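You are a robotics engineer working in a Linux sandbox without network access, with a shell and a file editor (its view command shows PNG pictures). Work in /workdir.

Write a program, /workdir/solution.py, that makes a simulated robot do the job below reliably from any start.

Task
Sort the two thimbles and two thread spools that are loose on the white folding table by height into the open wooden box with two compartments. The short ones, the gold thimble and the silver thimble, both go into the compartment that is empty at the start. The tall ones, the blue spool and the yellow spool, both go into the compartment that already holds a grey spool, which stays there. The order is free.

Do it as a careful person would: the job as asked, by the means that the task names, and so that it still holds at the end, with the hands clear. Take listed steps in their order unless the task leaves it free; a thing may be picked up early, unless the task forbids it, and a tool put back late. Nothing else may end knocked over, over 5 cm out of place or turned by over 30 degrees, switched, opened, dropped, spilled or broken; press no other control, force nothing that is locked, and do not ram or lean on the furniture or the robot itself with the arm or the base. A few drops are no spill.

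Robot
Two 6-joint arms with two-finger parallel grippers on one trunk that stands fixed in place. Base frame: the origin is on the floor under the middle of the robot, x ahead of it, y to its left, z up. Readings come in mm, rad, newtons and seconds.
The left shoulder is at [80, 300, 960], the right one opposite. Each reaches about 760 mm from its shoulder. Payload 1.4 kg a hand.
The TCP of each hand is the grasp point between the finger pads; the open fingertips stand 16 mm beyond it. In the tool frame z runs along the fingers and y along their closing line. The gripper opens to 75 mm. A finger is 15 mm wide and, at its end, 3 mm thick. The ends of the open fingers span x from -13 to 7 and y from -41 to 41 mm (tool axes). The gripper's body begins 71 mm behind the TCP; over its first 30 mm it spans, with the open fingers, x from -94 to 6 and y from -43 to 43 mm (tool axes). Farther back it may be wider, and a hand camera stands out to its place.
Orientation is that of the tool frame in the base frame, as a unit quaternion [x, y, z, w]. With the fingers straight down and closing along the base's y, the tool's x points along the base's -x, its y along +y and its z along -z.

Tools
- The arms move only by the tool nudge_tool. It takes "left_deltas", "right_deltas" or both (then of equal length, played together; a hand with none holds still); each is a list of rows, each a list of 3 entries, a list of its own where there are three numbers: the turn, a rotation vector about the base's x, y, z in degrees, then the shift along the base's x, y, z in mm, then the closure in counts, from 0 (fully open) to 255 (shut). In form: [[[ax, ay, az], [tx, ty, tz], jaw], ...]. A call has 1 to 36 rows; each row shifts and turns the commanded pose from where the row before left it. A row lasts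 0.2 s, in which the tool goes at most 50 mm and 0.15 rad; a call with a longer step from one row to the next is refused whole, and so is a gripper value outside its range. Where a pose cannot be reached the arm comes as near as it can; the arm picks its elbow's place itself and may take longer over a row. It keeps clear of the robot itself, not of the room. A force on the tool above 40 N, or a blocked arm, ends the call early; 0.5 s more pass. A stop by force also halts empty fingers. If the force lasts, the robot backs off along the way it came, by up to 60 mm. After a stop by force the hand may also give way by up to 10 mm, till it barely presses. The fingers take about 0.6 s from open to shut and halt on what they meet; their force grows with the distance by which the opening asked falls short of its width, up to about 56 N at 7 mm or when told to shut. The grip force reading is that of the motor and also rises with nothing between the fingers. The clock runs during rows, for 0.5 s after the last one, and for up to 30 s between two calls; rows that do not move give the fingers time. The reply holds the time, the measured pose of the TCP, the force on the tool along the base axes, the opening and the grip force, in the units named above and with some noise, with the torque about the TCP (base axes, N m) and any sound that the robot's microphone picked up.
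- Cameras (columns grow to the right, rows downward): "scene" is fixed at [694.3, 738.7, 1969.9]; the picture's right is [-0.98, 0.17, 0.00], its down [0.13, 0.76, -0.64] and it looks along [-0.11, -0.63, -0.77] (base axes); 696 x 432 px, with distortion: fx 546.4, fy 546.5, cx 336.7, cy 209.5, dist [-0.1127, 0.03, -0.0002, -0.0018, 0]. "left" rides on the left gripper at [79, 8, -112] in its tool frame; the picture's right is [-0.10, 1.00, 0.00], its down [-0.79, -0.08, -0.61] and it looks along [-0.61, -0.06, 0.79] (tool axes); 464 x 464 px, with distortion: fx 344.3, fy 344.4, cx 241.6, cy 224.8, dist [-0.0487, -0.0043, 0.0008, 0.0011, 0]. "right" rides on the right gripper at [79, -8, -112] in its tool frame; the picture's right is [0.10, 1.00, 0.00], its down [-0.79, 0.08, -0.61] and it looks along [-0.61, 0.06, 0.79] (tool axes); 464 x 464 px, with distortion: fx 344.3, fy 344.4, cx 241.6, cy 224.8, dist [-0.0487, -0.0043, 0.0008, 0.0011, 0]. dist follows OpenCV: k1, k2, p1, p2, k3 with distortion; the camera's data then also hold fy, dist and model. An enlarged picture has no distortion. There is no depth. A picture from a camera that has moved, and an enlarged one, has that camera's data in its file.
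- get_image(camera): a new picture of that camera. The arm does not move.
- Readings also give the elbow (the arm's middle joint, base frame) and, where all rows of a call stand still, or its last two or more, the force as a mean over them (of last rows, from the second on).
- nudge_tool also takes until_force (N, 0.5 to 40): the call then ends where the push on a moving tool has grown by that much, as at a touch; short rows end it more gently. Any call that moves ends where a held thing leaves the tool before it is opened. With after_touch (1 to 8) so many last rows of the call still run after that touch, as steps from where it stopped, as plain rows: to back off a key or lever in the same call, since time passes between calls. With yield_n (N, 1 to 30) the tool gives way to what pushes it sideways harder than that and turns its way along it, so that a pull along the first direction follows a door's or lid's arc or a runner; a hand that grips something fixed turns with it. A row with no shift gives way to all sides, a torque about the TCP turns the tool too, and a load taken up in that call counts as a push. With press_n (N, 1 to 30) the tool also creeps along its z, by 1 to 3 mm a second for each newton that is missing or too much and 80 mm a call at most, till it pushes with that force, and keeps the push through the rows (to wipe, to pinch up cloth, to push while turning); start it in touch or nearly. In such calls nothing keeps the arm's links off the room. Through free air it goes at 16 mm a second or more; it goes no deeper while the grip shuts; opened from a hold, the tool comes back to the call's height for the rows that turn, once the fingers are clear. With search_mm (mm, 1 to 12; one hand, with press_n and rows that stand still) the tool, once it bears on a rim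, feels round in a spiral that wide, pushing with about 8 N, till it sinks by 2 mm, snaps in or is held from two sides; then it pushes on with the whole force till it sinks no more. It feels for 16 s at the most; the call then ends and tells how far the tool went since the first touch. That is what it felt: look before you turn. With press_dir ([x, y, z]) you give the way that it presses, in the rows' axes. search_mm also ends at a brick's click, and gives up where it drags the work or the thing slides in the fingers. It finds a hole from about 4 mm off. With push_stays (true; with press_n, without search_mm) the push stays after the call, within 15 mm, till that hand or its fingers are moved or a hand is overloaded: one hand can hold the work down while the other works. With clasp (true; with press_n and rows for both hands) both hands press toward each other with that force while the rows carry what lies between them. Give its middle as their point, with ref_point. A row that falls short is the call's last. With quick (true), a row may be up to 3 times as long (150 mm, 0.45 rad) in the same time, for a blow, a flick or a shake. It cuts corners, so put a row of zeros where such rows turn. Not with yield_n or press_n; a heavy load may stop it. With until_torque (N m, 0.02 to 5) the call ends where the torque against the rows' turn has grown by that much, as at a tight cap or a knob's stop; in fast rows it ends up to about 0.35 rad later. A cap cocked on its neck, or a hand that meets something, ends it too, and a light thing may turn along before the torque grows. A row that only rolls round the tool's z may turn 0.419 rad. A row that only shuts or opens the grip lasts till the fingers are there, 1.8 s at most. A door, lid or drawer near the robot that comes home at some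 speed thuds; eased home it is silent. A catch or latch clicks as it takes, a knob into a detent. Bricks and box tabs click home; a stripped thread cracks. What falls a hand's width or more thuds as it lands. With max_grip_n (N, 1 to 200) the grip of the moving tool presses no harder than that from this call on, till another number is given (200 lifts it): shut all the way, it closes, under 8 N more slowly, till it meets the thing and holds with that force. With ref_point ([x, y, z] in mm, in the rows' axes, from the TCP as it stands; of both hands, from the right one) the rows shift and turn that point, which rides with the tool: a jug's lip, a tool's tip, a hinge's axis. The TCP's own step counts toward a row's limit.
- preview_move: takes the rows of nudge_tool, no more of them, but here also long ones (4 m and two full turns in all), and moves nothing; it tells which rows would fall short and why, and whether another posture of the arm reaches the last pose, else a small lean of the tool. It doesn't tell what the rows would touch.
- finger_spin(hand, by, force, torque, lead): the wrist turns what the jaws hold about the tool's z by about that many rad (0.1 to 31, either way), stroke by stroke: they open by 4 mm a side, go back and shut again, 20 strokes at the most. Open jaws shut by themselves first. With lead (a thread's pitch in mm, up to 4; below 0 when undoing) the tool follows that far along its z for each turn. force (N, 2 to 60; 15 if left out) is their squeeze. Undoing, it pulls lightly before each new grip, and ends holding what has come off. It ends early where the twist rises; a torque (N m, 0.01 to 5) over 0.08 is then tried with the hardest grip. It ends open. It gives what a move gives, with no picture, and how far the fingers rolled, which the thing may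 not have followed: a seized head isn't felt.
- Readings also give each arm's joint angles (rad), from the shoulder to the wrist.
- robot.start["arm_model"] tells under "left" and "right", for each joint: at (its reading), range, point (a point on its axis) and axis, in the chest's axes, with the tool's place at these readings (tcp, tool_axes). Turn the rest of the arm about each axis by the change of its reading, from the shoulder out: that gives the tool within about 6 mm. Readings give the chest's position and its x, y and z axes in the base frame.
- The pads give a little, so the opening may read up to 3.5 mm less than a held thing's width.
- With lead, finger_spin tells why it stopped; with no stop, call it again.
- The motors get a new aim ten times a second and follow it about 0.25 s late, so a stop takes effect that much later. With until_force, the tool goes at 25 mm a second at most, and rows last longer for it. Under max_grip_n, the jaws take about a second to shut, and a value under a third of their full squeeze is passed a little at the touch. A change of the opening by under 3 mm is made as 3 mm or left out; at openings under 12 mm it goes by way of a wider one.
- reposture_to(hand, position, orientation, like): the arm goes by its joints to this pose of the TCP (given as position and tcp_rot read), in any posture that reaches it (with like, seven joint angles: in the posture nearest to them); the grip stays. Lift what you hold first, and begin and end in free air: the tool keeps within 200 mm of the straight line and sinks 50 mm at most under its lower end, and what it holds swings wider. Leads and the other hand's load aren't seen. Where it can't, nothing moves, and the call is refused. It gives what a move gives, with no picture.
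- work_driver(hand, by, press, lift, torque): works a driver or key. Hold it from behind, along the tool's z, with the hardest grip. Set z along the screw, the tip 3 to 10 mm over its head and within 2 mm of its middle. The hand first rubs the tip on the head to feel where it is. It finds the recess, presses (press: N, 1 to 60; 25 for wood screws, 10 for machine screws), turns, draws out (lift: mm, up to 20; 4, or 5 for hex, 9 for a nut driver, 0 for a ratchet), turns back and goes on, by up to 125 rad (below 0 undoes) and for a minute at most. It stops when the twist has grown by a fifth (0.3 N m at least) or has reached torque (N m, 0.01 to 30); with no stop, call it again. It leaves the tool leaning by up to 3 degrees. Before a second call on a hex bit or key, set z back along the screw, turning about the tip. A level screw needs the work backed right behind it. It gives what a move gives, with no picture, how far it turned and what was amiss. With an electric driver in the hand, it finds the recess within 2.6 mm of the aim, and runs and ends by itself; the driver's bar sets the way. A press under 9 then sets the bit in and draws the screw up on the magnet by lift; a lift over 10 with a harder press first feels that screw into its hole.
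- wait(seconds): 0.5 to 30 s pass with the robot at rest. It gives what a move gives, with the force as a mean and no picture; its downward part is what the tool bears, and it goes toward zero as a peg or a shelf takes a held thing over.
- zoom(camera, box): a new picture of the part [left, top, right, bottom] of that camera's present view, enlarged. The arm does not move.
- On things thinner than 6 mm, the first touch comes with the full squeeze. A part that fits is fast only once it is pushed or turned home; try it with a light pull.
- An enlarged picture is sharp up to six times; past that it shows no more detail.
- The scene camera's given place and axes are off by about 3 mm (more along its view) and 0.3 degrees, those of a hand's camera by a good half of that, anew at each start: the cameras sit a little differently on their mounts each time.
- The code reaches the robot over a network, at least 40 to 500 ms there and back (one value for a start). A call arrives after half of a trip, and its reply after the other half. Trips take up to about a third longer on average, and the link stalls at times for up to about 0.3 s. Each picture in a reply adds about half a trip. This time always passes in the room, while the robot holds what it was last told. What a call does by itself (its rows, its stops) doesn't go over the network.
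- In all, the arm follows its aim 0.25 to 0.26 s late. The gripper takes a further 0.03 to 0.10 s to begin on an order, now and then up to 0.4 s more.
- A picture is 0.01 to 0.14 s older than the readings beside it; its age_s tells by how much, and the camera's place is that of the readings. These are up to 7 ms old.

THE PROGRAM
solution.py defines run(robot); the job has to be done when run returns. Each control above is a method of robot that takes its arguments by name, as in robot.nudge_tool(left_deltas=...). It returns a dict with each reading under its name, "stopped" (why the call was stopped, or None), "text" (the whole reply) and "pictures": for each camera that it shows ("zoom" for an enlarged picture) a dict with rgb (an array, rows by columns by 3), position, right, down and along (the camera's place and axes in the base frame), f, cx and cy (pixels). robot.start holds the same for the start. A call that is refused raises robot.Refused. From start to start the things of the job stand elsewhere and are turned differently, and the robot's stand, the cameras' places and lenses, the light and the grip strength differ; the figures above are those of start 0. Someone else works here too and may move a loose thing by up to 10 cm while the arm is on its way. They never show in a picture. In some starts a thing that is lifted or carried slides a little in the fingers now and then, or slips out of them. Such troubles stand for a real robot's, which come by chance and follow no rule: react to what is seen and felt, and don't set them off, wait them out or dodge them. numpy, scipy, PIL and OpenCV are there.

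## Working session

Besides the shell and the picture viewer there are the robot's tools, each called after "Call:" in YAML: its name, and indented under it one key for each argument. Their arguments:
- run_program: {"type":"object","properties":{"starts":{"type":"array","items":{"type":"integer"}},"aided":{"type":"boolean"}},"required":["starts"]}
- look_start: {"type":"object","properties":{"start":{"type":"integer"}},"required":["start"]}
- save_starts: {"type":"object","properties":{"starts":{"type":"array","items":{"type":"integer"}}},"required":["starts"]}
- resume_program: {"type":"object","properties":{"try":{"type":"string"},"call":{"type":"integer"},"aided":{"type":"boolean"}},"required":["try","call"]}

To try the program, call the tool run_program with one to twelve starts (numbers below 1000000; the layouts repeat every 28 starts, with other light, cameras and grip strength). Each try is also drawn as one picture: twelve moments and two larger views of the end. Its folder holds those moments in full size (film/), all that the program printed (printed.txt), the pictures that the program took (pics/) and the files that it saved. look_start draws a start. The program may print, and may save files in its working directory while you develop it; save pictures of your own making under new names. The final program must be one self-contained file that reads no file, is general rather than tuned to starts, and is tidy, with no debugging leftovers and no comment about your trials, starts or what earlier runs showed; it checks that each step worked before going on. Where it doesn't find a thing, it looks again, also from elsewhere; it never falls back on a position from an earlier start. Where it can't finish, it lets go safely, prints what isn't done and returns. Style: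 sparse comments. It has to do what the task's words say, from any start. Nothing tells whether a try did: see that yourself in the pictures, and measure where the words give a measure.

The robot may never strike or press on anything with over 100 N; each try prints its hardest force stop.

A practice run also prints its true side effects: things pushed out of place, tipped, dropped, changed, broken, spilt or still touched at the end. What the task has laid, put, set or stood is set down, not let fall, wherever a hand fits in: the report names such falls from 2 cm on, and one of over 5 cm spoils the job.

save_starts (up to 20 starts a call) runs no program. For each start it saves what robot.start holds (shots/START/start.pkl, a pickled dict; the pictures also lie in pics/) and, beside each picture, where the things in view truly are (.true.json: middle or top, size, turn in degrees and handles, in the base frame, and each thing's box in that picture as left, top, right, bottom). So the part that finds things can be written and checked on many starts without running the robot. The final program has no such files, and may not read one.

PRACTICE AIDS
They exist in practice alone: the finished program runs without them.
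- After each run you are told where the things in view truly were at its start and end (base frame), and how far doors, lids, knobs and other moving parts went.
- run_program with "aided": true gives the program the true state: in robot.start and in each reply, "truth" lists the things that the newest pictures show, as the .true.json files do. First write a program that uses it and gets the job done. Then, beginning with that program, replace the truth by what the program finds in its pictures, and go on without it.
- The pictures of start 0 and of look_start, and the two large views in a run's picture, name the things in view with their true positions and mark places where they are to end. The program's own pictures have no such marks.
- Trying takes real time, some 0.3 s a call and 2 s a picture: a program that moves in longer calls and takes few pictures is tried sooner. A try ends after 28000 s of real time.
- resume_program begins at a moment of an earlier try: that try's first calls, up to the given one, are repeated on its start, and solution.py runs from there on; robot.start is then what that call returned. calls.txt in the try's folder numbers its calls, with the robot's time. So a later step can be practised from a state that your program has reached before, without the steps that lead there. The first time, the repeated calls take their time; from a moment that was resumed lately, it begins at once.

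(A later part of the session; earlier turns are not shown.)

Call:
run_program:
  starts: [1,13,25,6]

```text
start 1: the program ran to its end; ended at 358 s after 149 calls; force stops 0; side effects: none; picture: runs/013_start1/film.png
truly, at the start (base frame, mm): thimble middle [627.0, 209.0, 851.0], turned 96.0 degrees; mending box left half top [700.0, 112.0, 846.0], turned 90.0 degrees; thread spool middle [577.0, -68.0, 862.0], turned -39.0 degrees; mending box right half top [700.0, -16.0, 846.0], turned 90.0 degrees; thimble middle [493.0, 138.0, 851.0], turned 97.0 degrees; thread spool middle [658.0, -117.0, 862.0], turned 38.0 degrees; bandanna middle [635.0, 392.0, 841.0], its own corners [[743.0, 297.0, 841.0], [732.0, 494.0, 841.0], [534.0, 483.0, 841.0], [545.0, 286.0, 841.0]], 100% lying open; pillow slip middle [717.0, -420.0, 841.0], its own corners [[901.0, -559.0, 841.0], [903.0, -296.0, 841.0], [541.0, -287.0, 841.0], [538.0, -550.0, 843.0]], 100% lying open; folding table clothespin drawer middle [685.0, 450.0, 734.0], slid to 0.0 (shut 0.0, open 320.0); mending box middle [700.0, 48.0, 882.0], turned -90.0 degrees; folding table mending drawer middle [685.0, -50.0, 734.0], slid to 0.0 (shut 0.0, open 320.0); folding table odd sock drawer middle [685.0, -550.0, 734.0], slid to 0.0 (shut 0.0, open 320.0); washcloth middle [636.0, 632.0, 843.0], its own corners [[747.0, 518.0, 843.0], [752.0, 736.0, 843.0], [533.0, 742.0, 843.0], [527.0, 524.0, 844.0]], 100% lying open; mending box left lid middle [785.0, 114.0, 1002.0], turned to 94.0 degrees (shut 0.0, open 94.0); thread spool middle [733.0, 7.0, 868.0], turned -93.0 degrees
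truly, at the end (base frame, mm): thimble middle [714.0, 118.0, 857.0], turned 171.0 degrees; mending box left half top [694.0, 106.0, 846.0], turned 89.0 degrees; thread spool middle [740.0, -48.0, 868.0], turned -82.0 degrees; mending box right half top [691.0, -22.0, 846.0], turned 89.0 degrees; thimble middle [711.0, 92.0, 857.0], turned 96.0 degrees; thread spool middle [694.0, -19.0, 868.0], turned -3.0 degrees; bandanna middle [635.0, 392.0, 841.0], its own corners [[743.0, 297.0, 841.0], [732.0, 494.0, 841.0], [534.0, 483.0, 841.0], [545.0, 286.0, 841.0]], 100% lying open
truly, parts that move: folding table clothespin drawer slides from 0 (shut) to 320 (open) mm: 0 at the start, 0 to 0 on the way, 0 at the end; folding table mending drawer slides from 0 (shut) to 320 (open) mm: 0 at the start, 0 to 0 on the way, 0 at the end; folding table odd sock drawer slides from 0 (shut) to 320 (open) mm: 0 at the start, 0 to 0 on the way, 0 at the end; mending box left lid turns from 0 (shut) to 94 (open) degrees: 94 at the start, 94 to 94 on the way, 94 at the end; mending box right lid turns from 0 (shut) to 94 (open) degrees: 94 at the start, 94 to 94 on the way, 94 at the end

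start 13: the program ran to its end; ended at 34 s after 18 calls; force stops 0; side effects: none; picture: runs/013_start13/film.png
truly, at the start (base frame, mm): thimble middle [761.0, 289.0, 851.0], turned 5.0 degrees; thread spool middle [625.0, 39.0, 862.0], turned 13.0 degrees; thimble middle [650.0, 185.0, 851.0], turned -107.0 degrees; thread spool middle [685.0, -116.0, 862.0], turned 50.0 degrees; bandanna middle [635.0, 492.0, 841.0], its own corners [[743.0, 397.0, 841.0], [732.0, 594.0, 841.0], [534.0, 583.0, 841.0], [545.0, 386.0, 841.0]], 100% lying open; pillow slip middle [717.0, -320.0, 841.0], its own corners [[901.0, -459.0, 841.0], [903.0, -196.0, 841.0], [541.0, -187.0, 841.0], [538.0, -450.0, 843.0]], 100% lying open; folding table odd sock drawer middle [685.0, -450.0, 734.0], slid to 0.0 (shut 0.0, open 320.0); folding table mending drawer middle [685.0, 50.0, 734.0], slid to 0.0 (shut 0.0, open 320.0); folding table clothespin drawer middle [685.0, 550.0, 734.0], slid to 0.0 (shut 0.0, open 320.0); mending box middle [777.0, 100.0, 882.0], turned -90.0 degrees
truly, at the end (base frame, mm): thimble middle [761.0, 289.0, 851.0], turned 5.0 degrees; thread spool middle [625.0, 39.0, 862.0], turned 13.0 degrees; thimble middle [650.0, 185.0, 851.0], turned -107.0 degrees; thread spool middle [685.0, -116.0, 862.0], turned 50.0 degrees; bandanna middle [635.0, 492.0, 841.0], its own corners [[743.0, 397.0, 841.0], [732.0, 594.0, 841.0], [534.0, 583.0, 841.0], [545.0, 386.0, 841.0]], 100% lying open
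truly, parts that move: folding table odd sock drawer slides from 0 (shut) to 320 (open) mm: 0 at the start, 0 to 0 on the way, 0 at the end; folding table mending drawer slides from 0 (shut) to 320 (open) mm: 0 at the start, 0 to 0 on the way, 0 at the end; folding table clothespin drawer slides from 0 (shut) to 320 (open) mm: 0 at the start, 0 to 0 on the way, 0 at the end; mending box left lid turns from 0 (shut) to 94 (open) degrees: 94 at the start, 94 to 94 on the way, 94 at the end; mending box right lid turns from 0 (shut) to 94 (open) degrees: 94 at the start, 94 to 94 on the way, 94 at the end
Trouble: the box can not be brought within reach
Trouble: the box can not be brought within reach
Trouble: the box can not be brought within reach
Trouble: the box can not be brought within reach
Trouble: the box can not be brought within reach
Trouble: the box can not be brought within reach
Trouble: the box can not be brought within reach
Trouble: the box can not be brought within reach
Trouble: the box can not be brought within reach
Trouble: the box can not be brought within reach
Trouble: the box can not be brought within reach
Trouble: the box can not be brought within reach
Trouble: the box can not be brought within reach
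Trouble: the box can not be brought within reach
Not done: the blue spool is not in its compartment.
Not done: the yellow spool is not in its compartment.
Not done: the gold thimble is not in its compartment.
Not done: the silver thimble is not in its compartment.

start 25: the program ran to its end; ended at 1222 s after 581 calls; force stops 0; side effects: none; picture: runs/013_start25/film.png
truly, at the start (base frame, mm): thimble middle [767.0, 387.0, 851.0], turned -153.0 degrees; mending box left half top [802.0, 214.0, 846.0], turned 90.0 degrees; thread spool middle [604.0, 65.0, 862.0], turned -42.0 degrees; mending box right half top [802.0, 86.0, 846.0], turned 90.0 degrees; thimble middle [556.0, 238.0, 851.0], turned -148.0 degrees; thread spool middle [709.0, -37.0, 862.0], turned -98.0 degrees; pillow slip middle [717.0, -270.0, 841.0], its own corners [[901.0, -409.0, 841.0], [903.0, -146.0, 841.0], [541.0, -137.0, 841.0], [538.0, -400.0, 843.0]], 100% lying open; folding table odd sock drawer middle [685.0, -400.0, 734.0], slid to 0.0 (shut 0.0, open 320.0); bandanna middle [635.0, 542.0, 841.0], its own corners [[743.0, 447.0, 841.0], [732.0, 644.0, 841.0], [534.0, 633.0, 841.0], [545.0, 436.0, 841.0]], 100% lying open; folding table mending drawer middle [685.0, 100.0, 734.0], slid to 0.0 (shut 0.0, open 320.0); mending box middle [802.0, 150.0, 882.0], turned -90.0 degrees; folding table clothespin drawer middle [685.0, 600.0, 734.0], slid to 0.0 (shut 0.0, open 320.0); hand towel middle [757.0, -560.0, 843.0], its own corners [[971.0, -708.0, 843.0], [974.0, -428.0, 844.0], [551.0, -419.0, 843.0], [549.0, -699.0, 844.0]], 100% lying open
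truly, at the end (base frame, mm): thimble middle [787.0, 213.0, 857.0], turned -176.0 degrees; mending box left half top [792.0, 210.0, 846.0], turned 89.0 degrees; thread spool middle [823.0, 44.0, 868.0], turned -41.0 degrees; mending box right half top [790.0, 82.0, 846.0], turned 89.0 degrees; thimble middle [810.0, 212.0, 857.0], turned -77.0 degrees; thread spool middle [792.0, 58.0, 868.0], turned -67.0 degrees
truly, parts that move: folding table odd sock drawer slides from 0 (shut) to 320 (open) mm: 0 at the start, 0 to 0 on the way, 0 at the end; folding table mending drawer slides from 0 (shut) to 320 (open) mm: 0 at the start, 0 to 0 on the way, 0 at the end; folding table clothespin drawer slides from 0 (shut) to 320 (open) mm: 0 at the start, 0 to 0 on the way, 0 at the end; mending box left lid turns from 0 (shut) to 94 (open) degrees: 94 at the start, 93 to 94 on the way, 94 at the end; mending box right lid turns from 0 (shut) to 94 (open) degrees: 94 at the start, 93 to 94 on the way, 94 at the end; spray bottle trigger turns from 0 (shut) to 20 (open) degrees: -0 at the start, -0 to -0 on the way, -0 at the end
Trouble: the yellow spool is not where it was
Trouble: the way is out of reach for the left arm
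Trouble: the way to the gold thimble is not free
Trouble: the way to the gold thimble is not free
Trouble: the gold thimble is not where it was
Trouble: the gold thimble is not where it was
Trouble: the way is out of reach for the left arm

start 6: the program ran to its end; ended at 440 s after 195 calls; force stops 0; side effects: none; picture: runs/013_start6/film.png
truly, at the start (base frame, mm): thimble middle [606.0, 312.0, 851.0], turned -43.0 degrees; thread spool middle [554.0, 32.0, 862.0], turned -112.0 degrees; mending box right half top [707.0, -14.0, 846.0], turned 90.0 degrees; thimble middle [567.0, 158.0, 851.0], turned -18.0 degrees; thread spool middle [691.0, -182.0, 862.0], turned 125.0 degrees; bandanna middle [685.0, 442.0, 841.0], its own corners [[793.0, 347.0, 841.0], [782.0, 544.0, 841.0], [584.0, 533.0, 841.0], [595.0, 336.0, 841.0]], 100% lying open; pillow slip middle [767.0, -370.0, 841.0], its own corners [[951.0, -509.0, 841.0], [953.0, -246.0, 841.0], [591.0, -237.0, 841.0], [588.0, -500.0, 843.0]], 100% lying open; mending box middle [707.0, 50.0, 882.0], turned -90.0 degrees; folding table odd sock drawer middle [735.0, -500.0, 734.0], slid to 0.0 (shut 0.0, open 320.0); folding table clothespin drawer middle [735.0, 500.0, 734.0], slid to 0.0 (shut 0.0, open 320.0)
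truly, at the end (base frame, mm): thimble middle [728.0, 115.0, 857.0], turned -44.0 degrees; thread spool middle [735.0, -54.0, 868.0], turned -38.0 degrees; mending box right half top [704.0, -19.0, 846.0], turned 89.0 degrees; thread spool middle [710.0, -23.0, 868.0], turned 115.0 degrees
truly, parts that move: folding table odd sock drawer slides from 0 (shut) to 320 (open) mm: 0 at the start, 0 to 0 on the way, 0 at the end; folding table clothespin drawer slides from 0 (shut) to 320 (open) mm: 0 at the start, 0 to 0 on the way, 0 at the end; mending box left lid turns from 0 (shut) to 94 (open) degrees: 94 at the start, 93.4 to 94 on the way, 93.6 at the end; mending box right lid turns from 0 (shut) to 94 (open) degrees: 94 at the start, 93.4 to 94 on the way, 93.5 at the end; folding table mending drawer slides from 0 (shut) to 320 (open) mm: 0 at the start, 0 to 0 on the way, 0 at the end
```

```bash
cd /workdir; cat > dev/brief.sh <<'E'
grep -vE "follow err|hits|fit |grip [1-9]" /workdir/runs/$1/log.txt | sed 's/np.float64//g;s/array//g' | cut -c1-130
E
sh dev/brief.sh 013_start1; echo; grep -E "haul|grip|follow|fit" runs/013_start1/log.txt | grep -A9 haul | cut -c1-100; echo; tail -n 2 runs/013_start{6,25}/log.txt
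```

```text
#0 t0 (0) find_box
#13 t29 (52) scan
#18 t33 (70) stow grey[734   8] 0.93
  goal [602.1  49.8   0. ]
#19 t33 (101) take right blue[578 -67] 0.52 tilt40 w56
  #27 grip 0 -> 29.8 at [574.3 -67.5 884.1]
#28 t70 (144) unload
  setting ('fall', (16.0), ([ 30., -78.,   6.]), ([732.1, -27.7, 846. ]), 'tilt 64')
#39 t92 (192) stow blue[739 -35] 0.00
#39 t92 (198) haul [602.1  49.8   0. ]
  #45 grip 0 -> 7.9 at [682.   47.7 912.3]
#54 t146 (320) take left silv[494 140] 0.75 tilt42 w45
  #63 grip 0 -> 16.7 at [489.1 139.2 858.9]
#64 t166 (356) unload
  setting ('fall', (1.0), ([24., 54.,  6.]), ([624. , 107.5, 846. ]), 'tilt 36')
#80 t199 (430) take left gold[629 211] 0.89 tilt52 w45
  #94 grip 0 -> 17.0 at [626.4 216.6 858.5]
#95 t229 (486) unload
  setting ('fall', (1.0), ([18., 78.,  6.]), ([618.7, 131.3, 846. ]), 'tilt 44')
#108 t255 (548) stow gold[619 131] 0.00
#108 t255 (548) stow silv[619 105] 0.53
#108 t255 (549) take right yell[ 658 -117] 0.57 tilt46 w56
  #117 grip 0 -> 30.2 at [ 656.  -122.   876.7]
#118 t279 (592) unload
  setting ('fall', (1.0), ([-12., -60.,   6.]), ([590.9,  -6.6, 846. ]), 'tilt 40')
#134 t315 (669) stow yell[605  -4] 0.74
#134 t315 (669) haul [701.   48.8   0. ]
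  #139 grip 0 -> 7.9 at [584.1  53.2 912.8]

#39 t92 (198) haul [602.1  49.8   0. ]
  #42 grip 40 -> 40.0 at [645.   49.2 976.6]
  #43 fit left True 52/54 z9 box [701.   48.3   0. ]
  #44 follow err [ 0.  1. -0.]
  #45 grip 0 -> 7.9 at [682.   47.7 912.3]
  #49 follow err [0.3 2.2 0. ]
  #51 grip 40 -> 39.8 at [582.9  52.  913.1]
  #54 fit None True 98/140 z3 box [601.1  52.9   1. ]
  #56 grip 45 -> 44.9 at [425.4 141.1 924.1]
  #57 fit left True 51/59 z0 box [600.9  53.    1. ]
--
#134 t315 (669) haul [701.   48.8   0. ]
  #136 grip 40 -> 40.0 at [541.1  51.4 979.1]
  #137 fit left True 57/57 z1 box [602.   53.6   0.8]
  #138 follow err [-0.1  1.6 -2.5]
  #139 grip 0 -> 7.9 at [584.1  53.2 912.8]
  #144 follow err [-4.3 -4.3  0.5]
  #146 grip 40 -> 39.8 at [675.9  43.3 912.6]
  #149 fit None True 95/141 z0 box [694.6  42.8  -1.3]

==> runs/013_start6/log.txt <==
  #192 grip 40 -> 40.0 at [696.3  41.5 917. ]
  #195 fit None True 136/157 z1 box [705.1  43.4  -0.9]

==> runs/013_start25/log.txt <==
  #578 grip 40 -> 39.8 at [785.8 275.6 916.4]
  #581 fit None True 93/145 z0 box [791.6 144.8  -1.3]
```

```bash
cd /workdir; sh dev/brief.sh 013_start25 | grep -v "grip 0" | cut -c1-110
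```

```text
#0 t0 (0) find_box
#13 t29 (53) scan
#18 t36 (71) stow grey[835 108] 0.91
  goal [621.6  69.9  -0. ]
#19 t36 (99) take left blue[602  67] 0.60 tilt40 w56
#28 t68 (138) unload
  setting None
  setting ('fall', (1.0), ([-197.6,  168.9,    0. ]), ([605.7, 320. , 840. ]), 'tilt 40')
#34 t81 (168) take right yell[707 -36] 0.68 tilt54 w56
  TROUBLE the yellow spool is not where it was
#38 t95 (192) recover
#38 t95 (195) take left yell[666  45] 0.77 tilt44 w56
#48 t123 (246) unload
  setting None
  setting ('fall', (1.0), ([-107.6,  184.7,    0. ]), ([695.7, 335. , 840. ]), 'tilt 44')
#56 t137 (279) haul [621.6  69.9  -0. ]
#73 t189 (431) take left silv[556 240] 0.47 tilt40 w45
#82 t210 (471) unload
  setting ('fall', (1.0), ([24., 72.,  6.]), ([652. , 151.1, 846. ]), 'tilt 36')
#86 t223 (503) find_box
#98 t250 (568) stow silv[652 144] 0.00
#98 t250 (569) take left gold[769 390] 0.91 tilt54 w44
  TROUBLE the way is out of reach for the left arm
#103 t260 (587) recover
#104 t263 (592) take left gold[771 388] 0.91 tilt56 w44
  TROUBLE the way to the gold thimble is not free
#109 t269 (604) recover
#110 t271 (610) take left gold[773 389] 0.91 tilt56 w29
  TROUBLE the way to the gold thimble is not free
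#113 t276 (619) recover
#113 t276 (619) take left gold[772 387] 0.91 tilt56 w44
  TROUBLE the gold thimble is not where it was
#123 t290 (649) recover
#124 t293 (655) take left blue[607 322] 0.00 tilt40 w56
#133 t311 (693) unload
  setting ('fall', (1.0), ([ 24., -90.,   6.]), ([658.9, -11. , 846. ]), 'tilt 56')
#143 t333 (742) stow blue[668 -16] 0.00
#143 t333 (742) take left yell[705 339] 0.66 tilt40 w56
#159 t360 (794) unload
  setting ('fall', (1.0), ([ -0., -72.,   6.]), ([634.3,   6.4, 846. ]), 'tilt 40')
#171 t384 (855) stow yell[641  -1] 0.00
#171 t384 (856) take left gold[773 387] 0.94 tilt56 w44
  TROUBLE the gold thimble is not where it was
#181 t405 (892) recover
  goal [631.8  59.2   0. ]
#183 t408 (899) haul [631.8  59.2   0. ]
  goal [628.1  44.7   0.1]
#196 t436 (965) haul [628.1  44.7   0.1]
  goal [604.   49.1   0.1]
#209 t464 (1028) haul [604.   49.1   0.1]
  goal [612.   70.7   0.1]
#224 t498 (1105) haul [612.   70.7   0.1]
  goal [614.2  83.7   0.1]
#237 t528 (1173) haul [614.2  83.7   0.1]
  goal [596.4  77.3   0. ]
#252 t559 (1243) haul [596.4  77.3   0. ]
  goal [589.9  78.1   0.1]
#270 t594 (1323) haul [589.9  78.1   0.1]
  goal [598.1  59.5   0.1]
#285 t626 (1397) haul [598.1  59.5   0.1]
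  goal [594.4  82.6   0.1]
#299 t656 (1463) haul [594.4  82.6   0.1]
  goal [595.4  98.6   0.1]
#314 t687 (1536) haul [595.4  98.6   0.1]
  goal [597.2  72.3   0.1]
#329 t717 (1608) haul [597.2  72.3   0.1]
  goal [593.6  92.8   0.1]
#343 t746 (1672) haul [593.6  92.8   0.1]
  goal [594.5 111.    0. ]
#358 t777 (1744) haul [594.5 111.    0. ]
  goal [597.7  88.8   0. ]
#376 t811 (1822) haul [597.7  88.8   0. ]
  goal [595.4 114.4   0.1]
#389 t839 (1887) haul [595.4 114.4   0.1]
  goal [594.6  91.1   0. ]
#405 t871 (1956) haul [594.6  91.1   0. ]
  goal [590.1 113.6   0. ]
#419 t900 (2023) haul [590.1 113.6   0. ]
  goal [590.6 130.2   0. ]
#437 t934 (2099) haul [590.6 130.2   0. ]
  goal [591.6 146.1   0. ]
#455 t967 (2171) haul [591.6 146.1   0. ]
  goal [589.9 158.8   0. ]
#470 t996 (2237) haul [589.9 158.8   0. ]
  goal [589.3 172.4  -0. ]
#488 t1028 (2310) haul [589.3 172.4  -0. ]
  goal [586.4 186.3  -0. ]
#505 t1058 (2379) haul [586.4 186.3  -0. ]
#520 t1087 (2442) take left gold[767 385] 0.58 tilt54 w44
  TROUBLE the way is out of reach for the left arm
#528 t1102 (2467) recover
#529 t1104 (2471) take left gold[771 388] 0.58 tilt56 w44
#548 t1135 (2527) unload
  setting ('fall', (1.0), ([ 0., 66.,  6.]), ([586.9, 244.7, 846. ]), 'tilt 36')
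#563 t1162 (2585) stow gold[580 242] 0.75
#563 t1162 (2585) haul [801.8 149.4  -0. ]
```

```bash
cd /workdir; ls; ls dev dev/src runs; wc -l dev/src/*.py dev/dbg.py; cat dev/mk.sh; cat dev/brief.sh
```

```text
__pycache__
dev
lst.py
m0.png
m1.png
pics
runs
shots
solution.py
start0
dev:
base.py
brief.sh
c1.py
cal.pkl
coll.py
dbg.py
ed.py
env.py
kin.py
lay.py
lin.pkl
m0.png
mk.sh
mont.py
o16.pkl
p1.py
src
t1.py
t10.py
t11.py
t12.py
t13.py
t14.py
t15.py
t16.py
t17.py
t18.py
t19.py
t2.py
t20.py
t21.py
t22.py
t23.py
t3.py
t4.py
t5.py
t6.py
t7.py
t8.py
t9.py
view0.py
views1.pkl
vis.py

dev/src:
a_geom.py
b_cam.py
c_box.py
d_survey.py
e_things.py
f_arm.py
g_room.py
h_plan.py
i_watch.py
j_job.py

runs:
003_start3
004_start3
005_start3
006_start3
007_start13
007_start3
008_start13
008_start18
008_start2
008_start21
008_start22
008_start25
008_start3
008_start8
009_start13
009_start18
009_start2
009_start25
009_start3
009_start8
010_start2
011_start19
012_start19
013_start1
013_start13
013_start25
013_start6
   93 dev/src/a_geom.py
   41 dev/src/b_cam.py
  116 dev/src/c_box.py
  135 dev/src/d_survey.py
  177 dev/src/e_things.py
   87 dev/src/f_arm.py
   56 dev/src/g_room.py
  139 dev/src/h_plan.py
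   74 dev/src/i_watch.py
  409 dev/src/j_job.py
   50 dev/dbg.py
 1377 total
cd /workdir/dev; cat src/*.py dbg.py > ../solution.py; python -m py_compile ../solution.py
grep -vE "follow err|hits|fit |grip [1-9]" /workdir/runs/$1/log.txt | sed 's/np.float64//g;s/array//g' | cut -c1-130
```

```bash
cd /workdir/dev/src; cat a_geom.py b_cam.py c_box.py
```

```text
import copy
import itertools
from types import SimpleNamespace

import cv2
import numpy as np
from scipy.spatial import ConvexHull
from scipy.spatial.transform import Rotation

TABLE = 840.0
SIGN = {'left': 1, 'right': -1}
rad = np.radians
norm = np.linalg.norm


def turn(axis, angle):
    c, s = np.cos(angle), np.sin(angle)
    i, j = (axis + 1) % 3, (axis + 2) % 3
    R = np.zeros(np.shape(angle) + (3, 3))
    R[..., axis, axis], R[..., i, i], R[..., i, j], R[..., j, i], R[..., j, j] = 1, c, -s, s, c
    return R


def rotation(vector):
    return cv2.Rodrigues(np.asarray(vector, float))[0]


def grid(*axes):
    return np.stack(np.meshgrid(*axes, indexing='ij'), -1).reshape(-1, len(axes)).astype(float)


# ---------------------------------------------------------------- arm and hand geometry

UPPER, FORE, WRIST = 264.0, np.array([-60.0, 0, 245]), 74.0
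TOOL = np.array([44, 0, 166.3])
FORE_LENGTH, FORE_ANGLE = norm(FORE), np.arctan2(-FORE[0], FORE[2])
LOW = np.array([-2.4, -1.4, FORE_ANGLE + 0.2, -1.48, -1.4, -1.95])
HIGH = np.array([2.4, 1.95, 2.9, 1.48, 1.4, 1.95])


def foot(side):
    return np.array([60.0, 300 * SIGN[side], 960])


def bearing(side, p):
    d = np.asarray(p)[..., :2] - foot(side)[:2]
    return np.arctan2(d[..., 1], d[..., 0])


def attitude(heading, tilt):
    """Fingers leaning by tilt from straight down toward heading, and closing level."""
    return turn(2, heading) @ turn(1, np.pi - tilt)


def forward(side, q):
    """Tool pose for the joints base, shoulder, elbow, wrist pitch, wrist yaw and roll."""
    R = turn(2, q[..., 0])
    p = foot(side) + 20 * R[..., 0]
    for joint, link in enumerate(((0, 0, UPPER), FORE, (0, 0, WRIST)), 1):
        R = R @ turn(1, q[..., joint])
        p = p + R @ link
    R = R @ turn(0, q[..., 4]) @ turn(2, q[..., 5])
    return p + R @ TOOL, R


def inverse(side, p, R):
    """Joints for a tool pose; NaN where the arm is too short."""
    w = p - R @ TOOL - foot(side)
    base = np.arctan2(w[..., 1], w[..., 0])
    M = turn(2, -base) @ R
    pitch, yaw = np.arctan2(M[..., 0, 2], M[..., 2, 2]) % (2 * np.pi), -np.arcsin(M[..., 1, 2])
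    N = turn(0, -yaw) @ turn(1, -pitch) @ M
    r, h = norm(w[..., :2], axis=-1) - 20 - WRIST * np.sin(pitch), w[..., 2] - WRIST * np.cos(pitch)
    c = (r * r + h * h - UPPER ** 2 - FORE_LENGTH ** 2) / (2 * UPPER * FORE_LENGTH)
    bend = np.arccos(np.where(abs(c) <= 1, c, np.nan))
    shoulder = np.arctan2(r, h) - np.arctan2(FORE_LENGTH * np.sin(bend), UPPER + FORE_LENGTH * np.cos(bend))
    elbow = bend + FORE_ANGLE
    roll = np.arctan2(N[..., 1, 0], N[..., 0, 0])
    return np.stack([base, shoulder, elbow, pitch - shoulder - elbow, yaw, roll], -1)


def read_joints(side, reply):
    j, s = reply[side + '_joint angles'], SIGN[side]
    return np.array([-s * j[0], j[1], j[3], j[4], s * (np.pi / 2 - j[5]), -s * j[6]])


FINGER = np.array([(7, 0, 16), (7, 3, 16), (-8, 0, 16), (-8, 3, 16), (7, 0, -57), (7, 21, -57), (7, 21, -45),
                   (-50, 0, -30), (-94, 0, -57), (-94, 20, -57)], float)
RAIL = grid((-94, 7), (-43, 43), (-101, -57))


def fingers(width, points=FINGER):
    return [(points + (0, width / 2, 0)) * (1, s, 1) for s in (-1, 1)]


# ---------------------------------------------------------------- pictures

def sample(image, u):
    """The image at the pixels u, of any shape (..., 2)."""
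    flat = np.asarray(u, np.float32).reshape(-1, 2)
    grid = np.resize(flat, (len(flat) // 1024 + 1, 1024, 2))
    got = cv2.remap(image, grid, None, cv2.INTER_LINEAR, borderMode=cv2.BORDER_REPLICATE)
    return got.reshape(-1, *image.shape[2:])[:len(flat)].reshape(*np.shape(u)[:-1], *image.shape[2:])


class Camera:
    def __init__(self, picture):
        self.p = np.array(picture['position'], float)
        u, _, v = np.linalg.svd(np.stack([picture['right'], picture['down'], picture['along']], 1))
        self.R = u @ v
        self.f = np.array([picture['f'], picture.get('fy', picture['f'])])
        self.c = np.array([picture['cx'], picture['cy']])
        self.k = np.array(picture.get('dist', np.zeros(5)), float)

    def moved(self, p, R):
        other = copy.copy(self)
        other.p, other.R = p, R
        return other

    def depth(self, P):
        return (P - self.p) @ self.R[:, 2]

    def pixel(self, P):
        d = (np.asarray(P, float) - self.p) @ self.R
        x, y = np.moveaxis(d[..., :2] / np.maximum(d[..., 2:], 1), -1, 0)
        r2 = np.minimum(x * x + y * y, 1.5)
        k1, k2, p1, p2 = self.k[:4]
        gain = 1 + k1 * r2 + k2 * r2 * r2 + 2 * p1 * np.clip(y, -1, 1) + 2 * p2 * np.clip(x, -1, 1)
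        return self.c + self.f * np.stack([x * gain + p2 * r2, y * gain + p1 * r2], -1)

    def ray(self, u):
        K = np.array([[self.f[0], 0, self.c[0]], [0, self.f[1], self.c[1]], [0, 0, 1]])
        n = cv2.undistortPoints(np.reshape(u, (-1, 1, 2)).astype(float), K, self.k).reshape(np.shape(u))
        return np.concatenate([n, np.ones_like(n[..., :1])], -1) @ self.R.T


# ---------------------------------------------------------------- the box

HALF_X, HALF_Y, RIM, WALL, DIVIDER, FLOOR = 75.0, 130.0, 85.0, 8.0, 3.75, 6.0
ROUND = 2.5
LID_LEAN = turn(1, rad(4))
BOX_SOLIDS = [(np.array([0, 0, RIM / 2]), np.eye(3), np.array([HALF_X, HALF_Y, RIM / 2]))] + [
    (np.array([84.4, 66 * s, 162]), LID_LEAN, np.array([4.0, 64, 75])) for s in (-1, 1)]


def from_box(box, P):
    return P @ turn(2, box[2]).T + (box[0], box[1], TABLE)


def into_box(box, P):
    return (P - (box[0], box[1], TABLE)) @ turn(2, box[2])


def compartment(P):
    """1 or -1 for points of the box frame over the left or right compartment, else 0."""
    x, y = abs(P[..., 0]), abs(P[..., 1])
    return np.sign(P[..., 1]) * ((x < HALF_X - WALL) & (y > DIVIDER) & (y < HALF_Y - WALL))


def gap_to_box(box, P):
    return norm(np.maximum(abs(into_box(box, P)[..., :2]) - (HALF_X, HALF_Y), 0), axis=-1)


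def behind_solid(eye, P, solid, reach=np.inf):
    """Whether the rays from eye through P meet the solid, within reach times their length."""
    centre, axes, half = solid
    e, d = (eye - centre) @ axes, (P - eye) @ axes
    d = np.where(abs(d) < 1e-9, 1e-9, d)
    a, b = (-half - e) / d, (half - e) / d
    enter, leave = np.minimum(a, b).max(-1), np.maximum(a, b).min(-1)
    return (enter < leave) & (leave > 0) & (enter < reach)


def in_sight(box, eye, P):
    """Whether the box leaves the points P in view from eye."""
    eye, P = into_box(box, eye), into_box(box, P)
    at_rim = eye + (P - eye) * ((RIM - eye[..., 2:]) / np.minimum((P - eye)[..., 2:], -1e-6))
    through_top = (eye[..., 2] > RIM) & (compartment(P) != 0) & (compartment(at_rim) == compartment(P))
    body, *lids = (behind_solid(eye, P, solid, 1) for solid in BOX_SOLIDS)
    return (through_top | ~body) & ~np.any(lids, 0)


def box_outline(eye):
    """Points on the box's silhouette with their outward normals and tangents, in the box frame."""
    rows = []
    for k, (centre, axes, half) in enumerate(BOX_SOLIDS):
        e = (eye - centre) @ axes
        for along, sa, sb in itertools.product(range(3), (-1, 1), (-1, 1)):
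            a, b = (along + 1) % 3, (along + 2) % 3
            if half[along] < 10 or (sa * e[a] > half[a]) == (sb * e[b] > half[b]):
                continue
            corner = sa * axes[:, a] + sb * axes[:, b]
            steps = np.arange(5 - half[along], half[along] - 4, 7)
            P = centre + sa * half[a] * axes[:, a] + sb * half[b] * axes[:, b] + steps[:, None] * axes[:, along]
            N = np.cross(axes[:, along], P - eye)
            N *= np.sign(N @ corner)[:, None] / norm(N, axis=1, keepdims=True)
            P = P + ROUND * (N - corner)
            free = np.ones(len(P), bool)
            for other in BOX_SOLIDS[:k] + BOX_SOLIDS[k + 1:]:
                for gap in (1, 5, 10):
                    free &= ~behind_solid(eye, P + gap * N, other)
            rows.append(np.stack([P, N, np.broadcast_to(axes[:, along], P.shape)])[:, free])
    return np.concatenate(rows, 1)


def woodiness(colour):
    """0 for the table and anything grey, 1 for wood; colour is relative to the table's."""
    return np.clip((np.log((colour[..., 0] + 0.04) / (colour[..., 2] + 0.04)) - 0.12) / 0.36, 0, 1)


def box_edges(view, camera, box, reach):
    """Where the picture shows the box's outline, within reach pixels of where it should be."""
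    P, N, T = box_outline(into_box(box, camera.p))
    u = camera.pixel(from_box(box, P))
    t = camera.pixel(from_box(box, P + T)) - u
    t /= norm(t, axis=1, keepdims=True) + 1e-9
    n = t[:, ::-1] * (-1, 1)
    n *= np.sign(np.sum(n * (camera.pixel(from_box(box, P + N)) - u), 1))[:, None]
    seen = (camera.depth(from_box(box, P)) > 30) & (sample(view.hidden, u) == 0)
    P, u, t, n = P[seen], u[seen], t[seen], n[seen]
    steps = np.arange(-reach - 3, reach + 3.1, 0.5)
    line = u[:, None] + steps[:, None] * n[:, None]
    profile = sum(sample(view.colour, line + j * t[:, None]) for j in range(-2, 3)) / 5
    wood = woodiness(profile)
    step = (wood[:, :-12] + wood[:, 2:-10] - wood[:, 10:-2] - wood[:, 12:]) / 2
    slope = norm(profile[:, 4:-8] - profile[:, 8:-4], axis=2) / (profile[:, 6:-6].mean(2) + 0.5)
    score = np.clip(step - 0.3, 0, 0.3) * slope * (sample(view.hidden, line[:, 6:-6]) == 0)
    best = np.clip(score.argmax(1), 1, score.shape[1] - 2)
    a, b, c = (score[np.arange(len(u)), best + j] for j in (-1, 0, 1))
    offset = steps[6:-6][best] + 0.25 * (a - c) / np.minimum(a - 2 * b + c, -1e-6)
    found = (b > 0.01) & (b >= np.maximum(a, c))
    return P[found], (u + offset[:, None] * n)[found], n[found], len(P)


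def search_box(view, camera):
    """The pose on the table at which the box's outline best encloses the wood in the picture."""
    red, green, blue = np.moveaxis(np.log(view.colour + 0.04), -1, 0)
    hue = (red - green) / np.maximum(red - blue, 0.1)
    wood = cv2.GaussianBlur(woodiness(view.colour) * ((hue > 0.15) & (hue < 0.7)), (0, 0), 1.5)
    places = grid(np.arange(520, 960, 12), np.arange(-330, 430, 12), [0])[:, None]
    best, middle = (-1, None), (720, 50)
    for yaw in (0, *rad(np.arange(-30, 31, 6))):
        box = (*middle, yaw)
        P, N, _ = box_outline(into_box(box, camera.p))[:, ::2]
        inner, outer = (from_box((0, 0, yaw), P + gap * N) + places for gap in (-9, 9))
        score = (sample(wood, camera.pixel(inner)) - sample(wood, camera.pixel(outer))).mean(1)
        if score.max() > best[0]:
            middle = places[score.argmax(), 0, :2]
            best = (score.max(), np.array([*middle, yaw]))
    return best
```

```bash
cd /workdir/dev/src; cat d_survey.py e_things.py
```

```text
# ---------------------------------------------------------------- calibration

SCENE, BOX, ARM = slice(0, 6), slice(6, 9), {'left': slice(9, 24), 'right': slice(24, 39)}
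LEAN = turn(1, rad(-1.15))


def droop(q):
    """How far the links sag past their motors."""
    none = np.zeros(q.shape[:-1])
    return rad(np.stack([none, 0.33 + 0.33 * np.sin(q[..., 1]), none + 0.46,
                         0.67 * np.sin(q[..., 1:4].sum(-1)), -0.64 * q[..., 4], none], -1))


class View:
    """A picture, its colours relative to the table's, and its camera as the readings give it."""

    def __init__(self, picture, box, arm=None):
        self.camera = Camera(picture)
        self.side = arm.side if arm else None
        rgb = picture['rgb'].astype(np.float32)
        self.hidden = np.zeros(rgb.shape[:2], np.uint8)
        if arm:
            self.q = arm.q
            p, R = forward(arm.side, arm.motors)
            self.mount = R.T @ (self.camera.p - p), R.T @ self.camera.R
            for part in (RAIL * (1, 1.5, 1), *fingers(arm.width)):
                corners = np.int32(self.camera.pixel(p + part @ R.T))
                cv2.fillConvexPoly(self.hidden, cv2.convexHull(corners), 1)
            self.hidden = cv2.dilate(self.hidden, np.ones((9, 9), np.uint8))
        self.hidden = np.pad(self.hidden[3:-3, 3:-3], 3, constant_values=1)
        top = grid(np.arange(530, 950, 8), np.arange(-300, 420, 8), [TABLE])
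        u = self.camera.pixel(top[(self.camera.depth(top) > 20) & (gap_to_box(box, top) > 10) & in_sight(box, self.camera.p, top)])
        u = u[sample(self.hidden, u) == 0]
        colours, rank = (sample(rgb, u), 70) if len(u) > 100 else (rgb[self.hidden == 0], 88)
        self.colour = rgb / (1 + np.median(colours[colours[:, 2] >= np.percentile(colours[:, 2], rank)], 0))


class Survey:
    """Running estimate of the box's pose and of the errors of the scene camera, the arms and their cameras."""

    def __init__(self, start):
        self.home = {side: read_joints(side, start) for side in SIGN}
        arm = [*rad([0.3, 0.3, 0.3, 3.2, 1, 2.6]), 1.5, 1.5, 1.5, 1.6, 1.2, 1.6, *rad([0.17] * 3)]
        self.mean = np.zeros(39)
        self.mean[BOX] = (2000, 0, 0)
        self.cov = np.diag(np.square([4, 4, 4, *rad([0.3] * 3), 1, 1, 1] + 2 * arm))
        self.random = np.random.default_rng(0)

    @property
    def box(self):
        return self.mean[BOX].copy()

    def expect_box(self, pose, mm, angle):
        self.mean[BOX] = pose
        self.cov[BOX], self.cov[:, BOX] = 0, 0
        self.cov[BOX, BOX] = np.diag(np.square([mm, mm, angle]))

    def origin(self, side, error):
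        """The readings are right about the tool's place in the posture that the arm starts in."""
        home = self.home[side]
        read, true = forward(side, np.array([home, home + error[:6] + droop(home)]))[0]
        return read + error[6:9] - LEAN @ true

    def tool(self, side, q, state=None):
        error = (self.mean if state is None else state)[ARM[side]]
        p, R = forward(side, q + error[:6] + droop(q))
        return self.origin(side, error) + p @ LEAN.T, LEAN @ R

    def joints(self, side, p, R, spare=0):
        """Joint readings at which the tool truly has this pose; NaN where it can't."""
        error = self.mean[ARM[side]]
        q = inverse(side, (p - self.origin(side, error)) @ LEAN, LEAN.T @ R) - error[:6]
        q = q - droop(q)
        return np.where(((q > LOW + spare) & (q < HIGH - spare)).all(-1, keepdims=True), q, np.nan)

    def camera(self, view, state=None):
        state = self.mean if state is None else state
        if view.side is None:
            return view.camera.moved(view.camera.p + state[SCENE][:3], rotation(state[SCENE][3:]) @ view.camera.R)
        p, R = self.tool(view.side, view.q, state)
        error = state[ARM[view.side]]
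        return view.camera.moved(p + R @ (view.mount[0] + error[9:12]), R @ rotation(error[12:]) @ view.mount[1])

    def update(self, view):
        """Fits the box's outline in the view and, if it fits, takes over what that tells."""
        root = np.linalg.cholesky(self.cov)
        jitter = np.array([0.7] * 3 + [rad(0.09)] * 3) * (1 if view.side else 0.2)

        def scene(z):
            state = self.mean + root @ z[6:]
            camera, e = self.camera(view, state), jitter * z[:6]
            return camera.moved(camera.p + e[:3], rotation(e[3:]) @ camera.R), state[BOX]

        def pixels(z, P):
            camera, box = scene(z)
            return camera.pixel(from_box(box, P))

        def slopes(z, P):
            u = pixels(z, P)
            return u, np.stack([pixels(z + 0.01 * d, P) - u for d in np.eye(len(z))], -1) / 0.01

        z = np.zeros(6 + len(self.mean))
        camera, box = scene(z)
        P, N, _ = box_outline(into_box(box, camera.p))
        seen = (camera.depth(from_box(box, P)) > 30) & (sample(view.hidden, pixels(z, P)) == 0)
        if seen.sum() < 30:
            return False
        P, N = P[seen][::2], N[seen][::2]
        u, J = slopes(z, P)
        spread = np.sqrt(np.mean(J ** 2) * len(z))
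        if spread > 4:
            guesses = 1.3 * self.random.standard_normal((6000, len(z)))
            u = u + np.einsum('pij,gj->gpi', J, guesses)
            out = pixels(z, P + 7 * N) - pixels(z, P)
            wood = cv2.GaussianBlur(woodiness(view.colour), (0, 0), 3)
            clear = sum(sample(view.hidden, u + s * out) for s in (-1, 1)) == 0
            z = guesses[((sample(wood, u - out) - sample(wood, u + out)) * clear).sum(1).argmax()]
        for reach in (20, 12, 6, 3) if spread > 4 else (10, 5, 3):
            P, U, n, expected = box_edges(view, *scene(z), reach)
            if len(P) < 25:
                return False
            for _ in range(3):
                u, J = slopes(z, P)
                miss, J = np.sum((u - U) * n, 1) - 0.3, np.einsum('pi,pij->pj', n, J)
                weight = 1 / (1 + (4 * miss / reach) ** 2)
                information = J.T * weight @ J + np.eye(len(z))
                z = np.linalg.solve(information, J.T * weight @ (J @ z - miss))
        self.last = (np.sum(abs(miss) < 1), expected, z @ z, spread, scene(z), U)
        if np.sum(abs(miss) < 1) < max(25, 0.45 * expected) or z @ z > 45:
            return False
        self.mean = self.mean + root @ z[6:]
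        self.cov = root @ np.linalg.inv(information)[6:, 6:] @ root.T
        return True


# ---------------------------------------------------------------- thimbles and spools

# Convex parts as (height, radius) rings; the first one bears the colour.
THIMBLE = [[(0, 9.3), (18, 7.1), (22, 4)]]
SPOOL = [[(4, 12), (40, 12)], [(0, 15), (4, 15)], [(40, 15), (44, 15)]]
SHAPES = {'blue spool': SPOOL, 'yellow spool': SPOOL, 'gold thimble': THIMBLE, 'silver thimble': THIMBLE,
          'grey spool': SPOOL[2:]}
UP = np.array([0.0, 0, 1])


class Thing:
    """A thimble or spool; it stands where heading is None, else it lies with its top that way."""

    def __init__(self, name, place, heading=None, score=0.0):
        self.name, self.place, self.heading, self.score = name, np.array(place, float), heading, score
        self.shape = SHAPES[name]
        self.length, self.radius = np.concatenate(self.shape).max(0)

    @property
    def height(self):
        return self.length if self.heading is None else 2 * self.radius - 2 * (self.shape is THIMBLE)

    @property
    def centre(self):
        return self.place + UP * self.height / 2

    @property
    def axis(self):
        return UP if self.heading is None else turn(2, self.heading) @ turn(1, 0.12 * (self.shape is THIMBLE))[:, 0]

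    @property
    def spread(self):
        return self.radius if self.heading is None else np.hypot(self.radius, self.length / 2)

    def rings(self):
        across = np.linalg.svd(self.axis[None])[2][1:]
        circle = turn(2, np.linspace(0, 2 * np.pi, 16, endpoint=False))[:, :2, 0] @ across
        return np.concatenate([self.centre + r * circle + (z - self.length / 2) * self.axis
                               for z, r in np.concatenate(self.shape)])

    def covers(self, eye, point):
        """Whether the line of sight to the point passes through the thing."""
        sight = (point - eye) / norm(point - eye)
        spine = self.centre + np.outer(np.linspace(-0.5, 0.5, 7) * self.length, self.axis) - eye
        return norm(np.cross(spine, sight), axis=1).min() < self.radius

    def contour(self, eye):
        """Edge points, their normals and points on the coloured part, as offsets from the centre."""
        sight = self.centre - eye
        distance = norm(sight)
        plane = np.linalg.svd(sight[None])[2][1:]
        across = np.linalg.svd(self.axis[None])[2][1:]
        ring = turn(2, np.linspace(0, 2 * np.pi, 24, endpoint=False))[:, :2, 0] @ across
        level = self.length / 2 - sight @ self.axis
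        edges, nearer = [], []

        def cover(points, hull):
            return np.min(np.sum((hull[0] - points[:, None]) * hull[1], -1), -1)

        for part in sorted(self.shape, key=lambda part: max(part[0][0] - level, level - part[-1][0])):
            X = sight + np.concatenate([r * ring + (z - self.length / 2) * self.axis for z, r in part])
            flat = X @ plane.T * (distance ** 2 / (X @ sight))[:, None]
            corners = cv2.convexHull(flat.astype(np.float32))[:, 0].astype(float)
            sides = np.roll(corners, -1, 0) - corners
            lengths = norm(sides, axis=1)
            hull = corners, sides[:, ::-1] * (1, -1) / lengths[:, None]
            run = np.arange(0, lengths.sum(), self.radius / 6)
            k = np.searchsorted(np.cumsum(lengths), run, 'right')
            points = corners[k] + sides[k] * (1 - (np.cumsum(lengths)[k] - run) / lengths[k])[:, None]
            free = np.all([cover(points, other) < -0.2 for other in nearer] + [run >= 0], 0)
            edges.append(np.stack([points, hull[1][k]])[:, free])
            if part is self.shape[0]:
                body = grid(*2 * [np.linspace(-1, 1, 13) * self.length / 2])
                body = body[np.all([cover(body, other) < -1.5 for other in nearer] + [cover(body, hull) > 1.5], 0)]
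            nearer.append(hull)
        return (*np.concatenate(edges, 1) @ plane, body @ plane)


def coloured(name, colour):
    red, green, blue = np.moveaxis(np.log(colour + 0.04), -1, 0)
    if name.startswith('blue'):
        return blue - red > 0.25
    if name.startswith(('yellow', 'gold')):
        return (red - blue > 0.3) & (red - green < 0.33 * (red - blue))
    return (abs(red - blue - 0.05) < 0.3) & (green > -1.2)


def edge_directions(colour):
    """Per pixel, twice the angle of sharp edges as a vector, which is short where there is none."""
    fine = cv2.GaussianBlur(np.log(colour + 0.15), (0, 0), 1.0)
    fine -= 0.8 * cv2.GaussianBlur(fine, (0, 0), 3)
    gx, gy = (cv2.Sobel(fine, -1, *d, scale=1 / 8) for d in ((1, 0), (0, 1)))
    xx, yy, xy = (cv2.GaussianBlur((a * b).mean(2), (0, 0), 0.7) for a, b in ((gx, gx), (gy, gy), (gx, gy)))
    floor = 3 * np.median(xx + yy) + 0.003 ** 2
    return np.dstack([xx - yy, 2 * xy]) / (xx + yy + floor)[..., None]


class Finder:
    """Finds things in one view by their contours and colours."""

    def __init__(self, view, camera, box):
        self.view, self.camera, self.box = view, camera, box
        self.directions = edge_directions(view.colour)
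        self.u = 2.0 * np.argwhere(view.hidden[::2, ::2] == 0)[:, ::-1]
        self.rays = camera.ray(self.u)
        self.busy = [sample(cv2.blur(norm(self.directions, axis=2), (n, n)), self.u) for n in (25, 81)]

    def visible(self, P):
        return in_sight(self.box, self.camera.p, P) & (self.camera.depth(P) > 40) & (
            sample(self.view.hidden, self.camera.pixel(P)) == 0)

    def scores(self, thing, places):
        """How well the picture shows the thing's contour and colour at each of these neighbouring places."""
        P, N, body = thing.contour(self.camera.p)
        centres = (places + UP * thing.height / 2)[:, None]
        n = self.camera.pixel(thing.centre + P + N) - self.camera.pixel(thing.centre + P)
        angle = 2 * np.arctan2(n[:, 1], n[:, 0])
        seen, inside = self.visible(thing.centre + P), self.visible(thing.centre + body)
        if seen.mean() < 0.4:
            return np.zeros(len(places))
        along = sample(self.directions, self.camera.pixel(centres + P[seen]))
        score = np.sum(along * np.c_[np.cos(angle), np.sin(angle)][seen], (1, 2)) / np.sqrt(seen.sum() * len(P))
        if inside.sum() < 4:
            return score * 0.6
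        share = coloured(thing.name, sample(self.view.colour, self.camera.pixel(centres + body[inside]))).mean(1)
        return score * np.clip(share / 0.6, 0, 1)

    def refine(self, thing):
        thing = Thing(thing.name, thing.place, thing.heading)
        ground = thing.place[2]
        for reach in (3.0, 2.0, 1.2, 1.2):
            P, N, _ = thing.contour(self.camera.p)
            seen = self.visible(thing.centre + P)
            if seen.sum() < 10:
                return thing
            P, N, sight = P[seen], N[seen], thing.centre - self.camera.p
            steps = np.linspace(-reach, reach, 25)
            tangent = np.cross(N, sight) / norm(sight)
            line = thing.centre + P[:, None] + steps[:, None] * N[:, None]
            gap = N[:, None] * norm(sight) / self.camera.f[0]
            a, b = (sum(sample(self.view.colour, self.camera.pixel(line + s * gap + j * tangent[:, None]))
                        for j in (-0.7, 0, 0.7)) / 3 for s in (-1, 1))
            slope = norm(a - b, axis=2) / (a + b + 0.3).mean(2)
            best = slope.argmax(1)
            miss = steps[best]
            weight = np.minimum(slope.max(1) / 0.04, 1) * (abs(miss) < reach) / (1 + (2.5 * miss / reach) ** 2) / 0.7 ** 2
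            J = np.c_[N - np.outer(np.sum(N * P, 1), sight / (sight @ sight)), np.sum(N * np.cross(UP, P), 1)]
            prior = np.diag(1 / np.square([20, 20, 1.5, 1e-4 if thing.heading is None else 0.3]))
            step = np.linalg.solve(J.T * weight @ J + prior, J.T * weight @ miss + prior[2] * (ground - thing.place[2]))
            thing.place += step[:3]
            if thing.heading is not None:
                thing.heading += step[3]
        thing.score = self.scores(thing, thing.place[None])[0]
        return thing

    def find(self, name, allowed, ground=TABLE, lying=False):
        """The best matches, at places for which allowed is true."""
        headings = np.arange(0, np.pi * (1 + (SHAPES[name] is THIMBLE)), np.pi / 8) if lying else [None]
        model = Thing(name, (0, 0, ground), headings[0])
        level = model.height / 2 if lying else np.mean(model.shape[0], 0)[0]
        places = self.camera.p + self.rays * (ground + level - self.camera.p[2]) / np.minimum(self.rays[:, 2:], -1e-3)
        size = model.radius * self.camera.f[0] / self.camera.depth(places)
        worth = cv2.dilate(np.uint8(coloured(name, self.view.colour)), np.ones((15, 15)))
        keep = allowed(places) & (size > 0.6 * model.radius) & (sample(worth, self.u) > 0)
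        keep &= np.where(size < 16, self.busy[0] > 0.2, self.busy[1] > 0.1)
        places[:, 2] = ground
        keep[keep] = self.visible(places[keep] + UP * 0.9 * model.height)
        cells = np.unique(np.c_[self.u // 36, np.log(norm(places - self.camera.p, axis=1)) // 0.2][keep], axis=0, return_inverse=True)[1].ravel()
        places, rough = places[keep], []
        for cell, heading in itertools.product(np.unique(cells), headings):
            here = places[cells == cell]
            scores = self.scores(Thing(name, here.mean(0), heading), here)
            rough.append(Thing(name, here[scores.argmax()], heading, scores.max()))
        rough = sorted((thing for thing in rough if thing.score > 0.2), key=lambda thing: -thing.score)
        return sorted(map(self.refine, rough[:6]), key=lambda thing: -thing.score)
```

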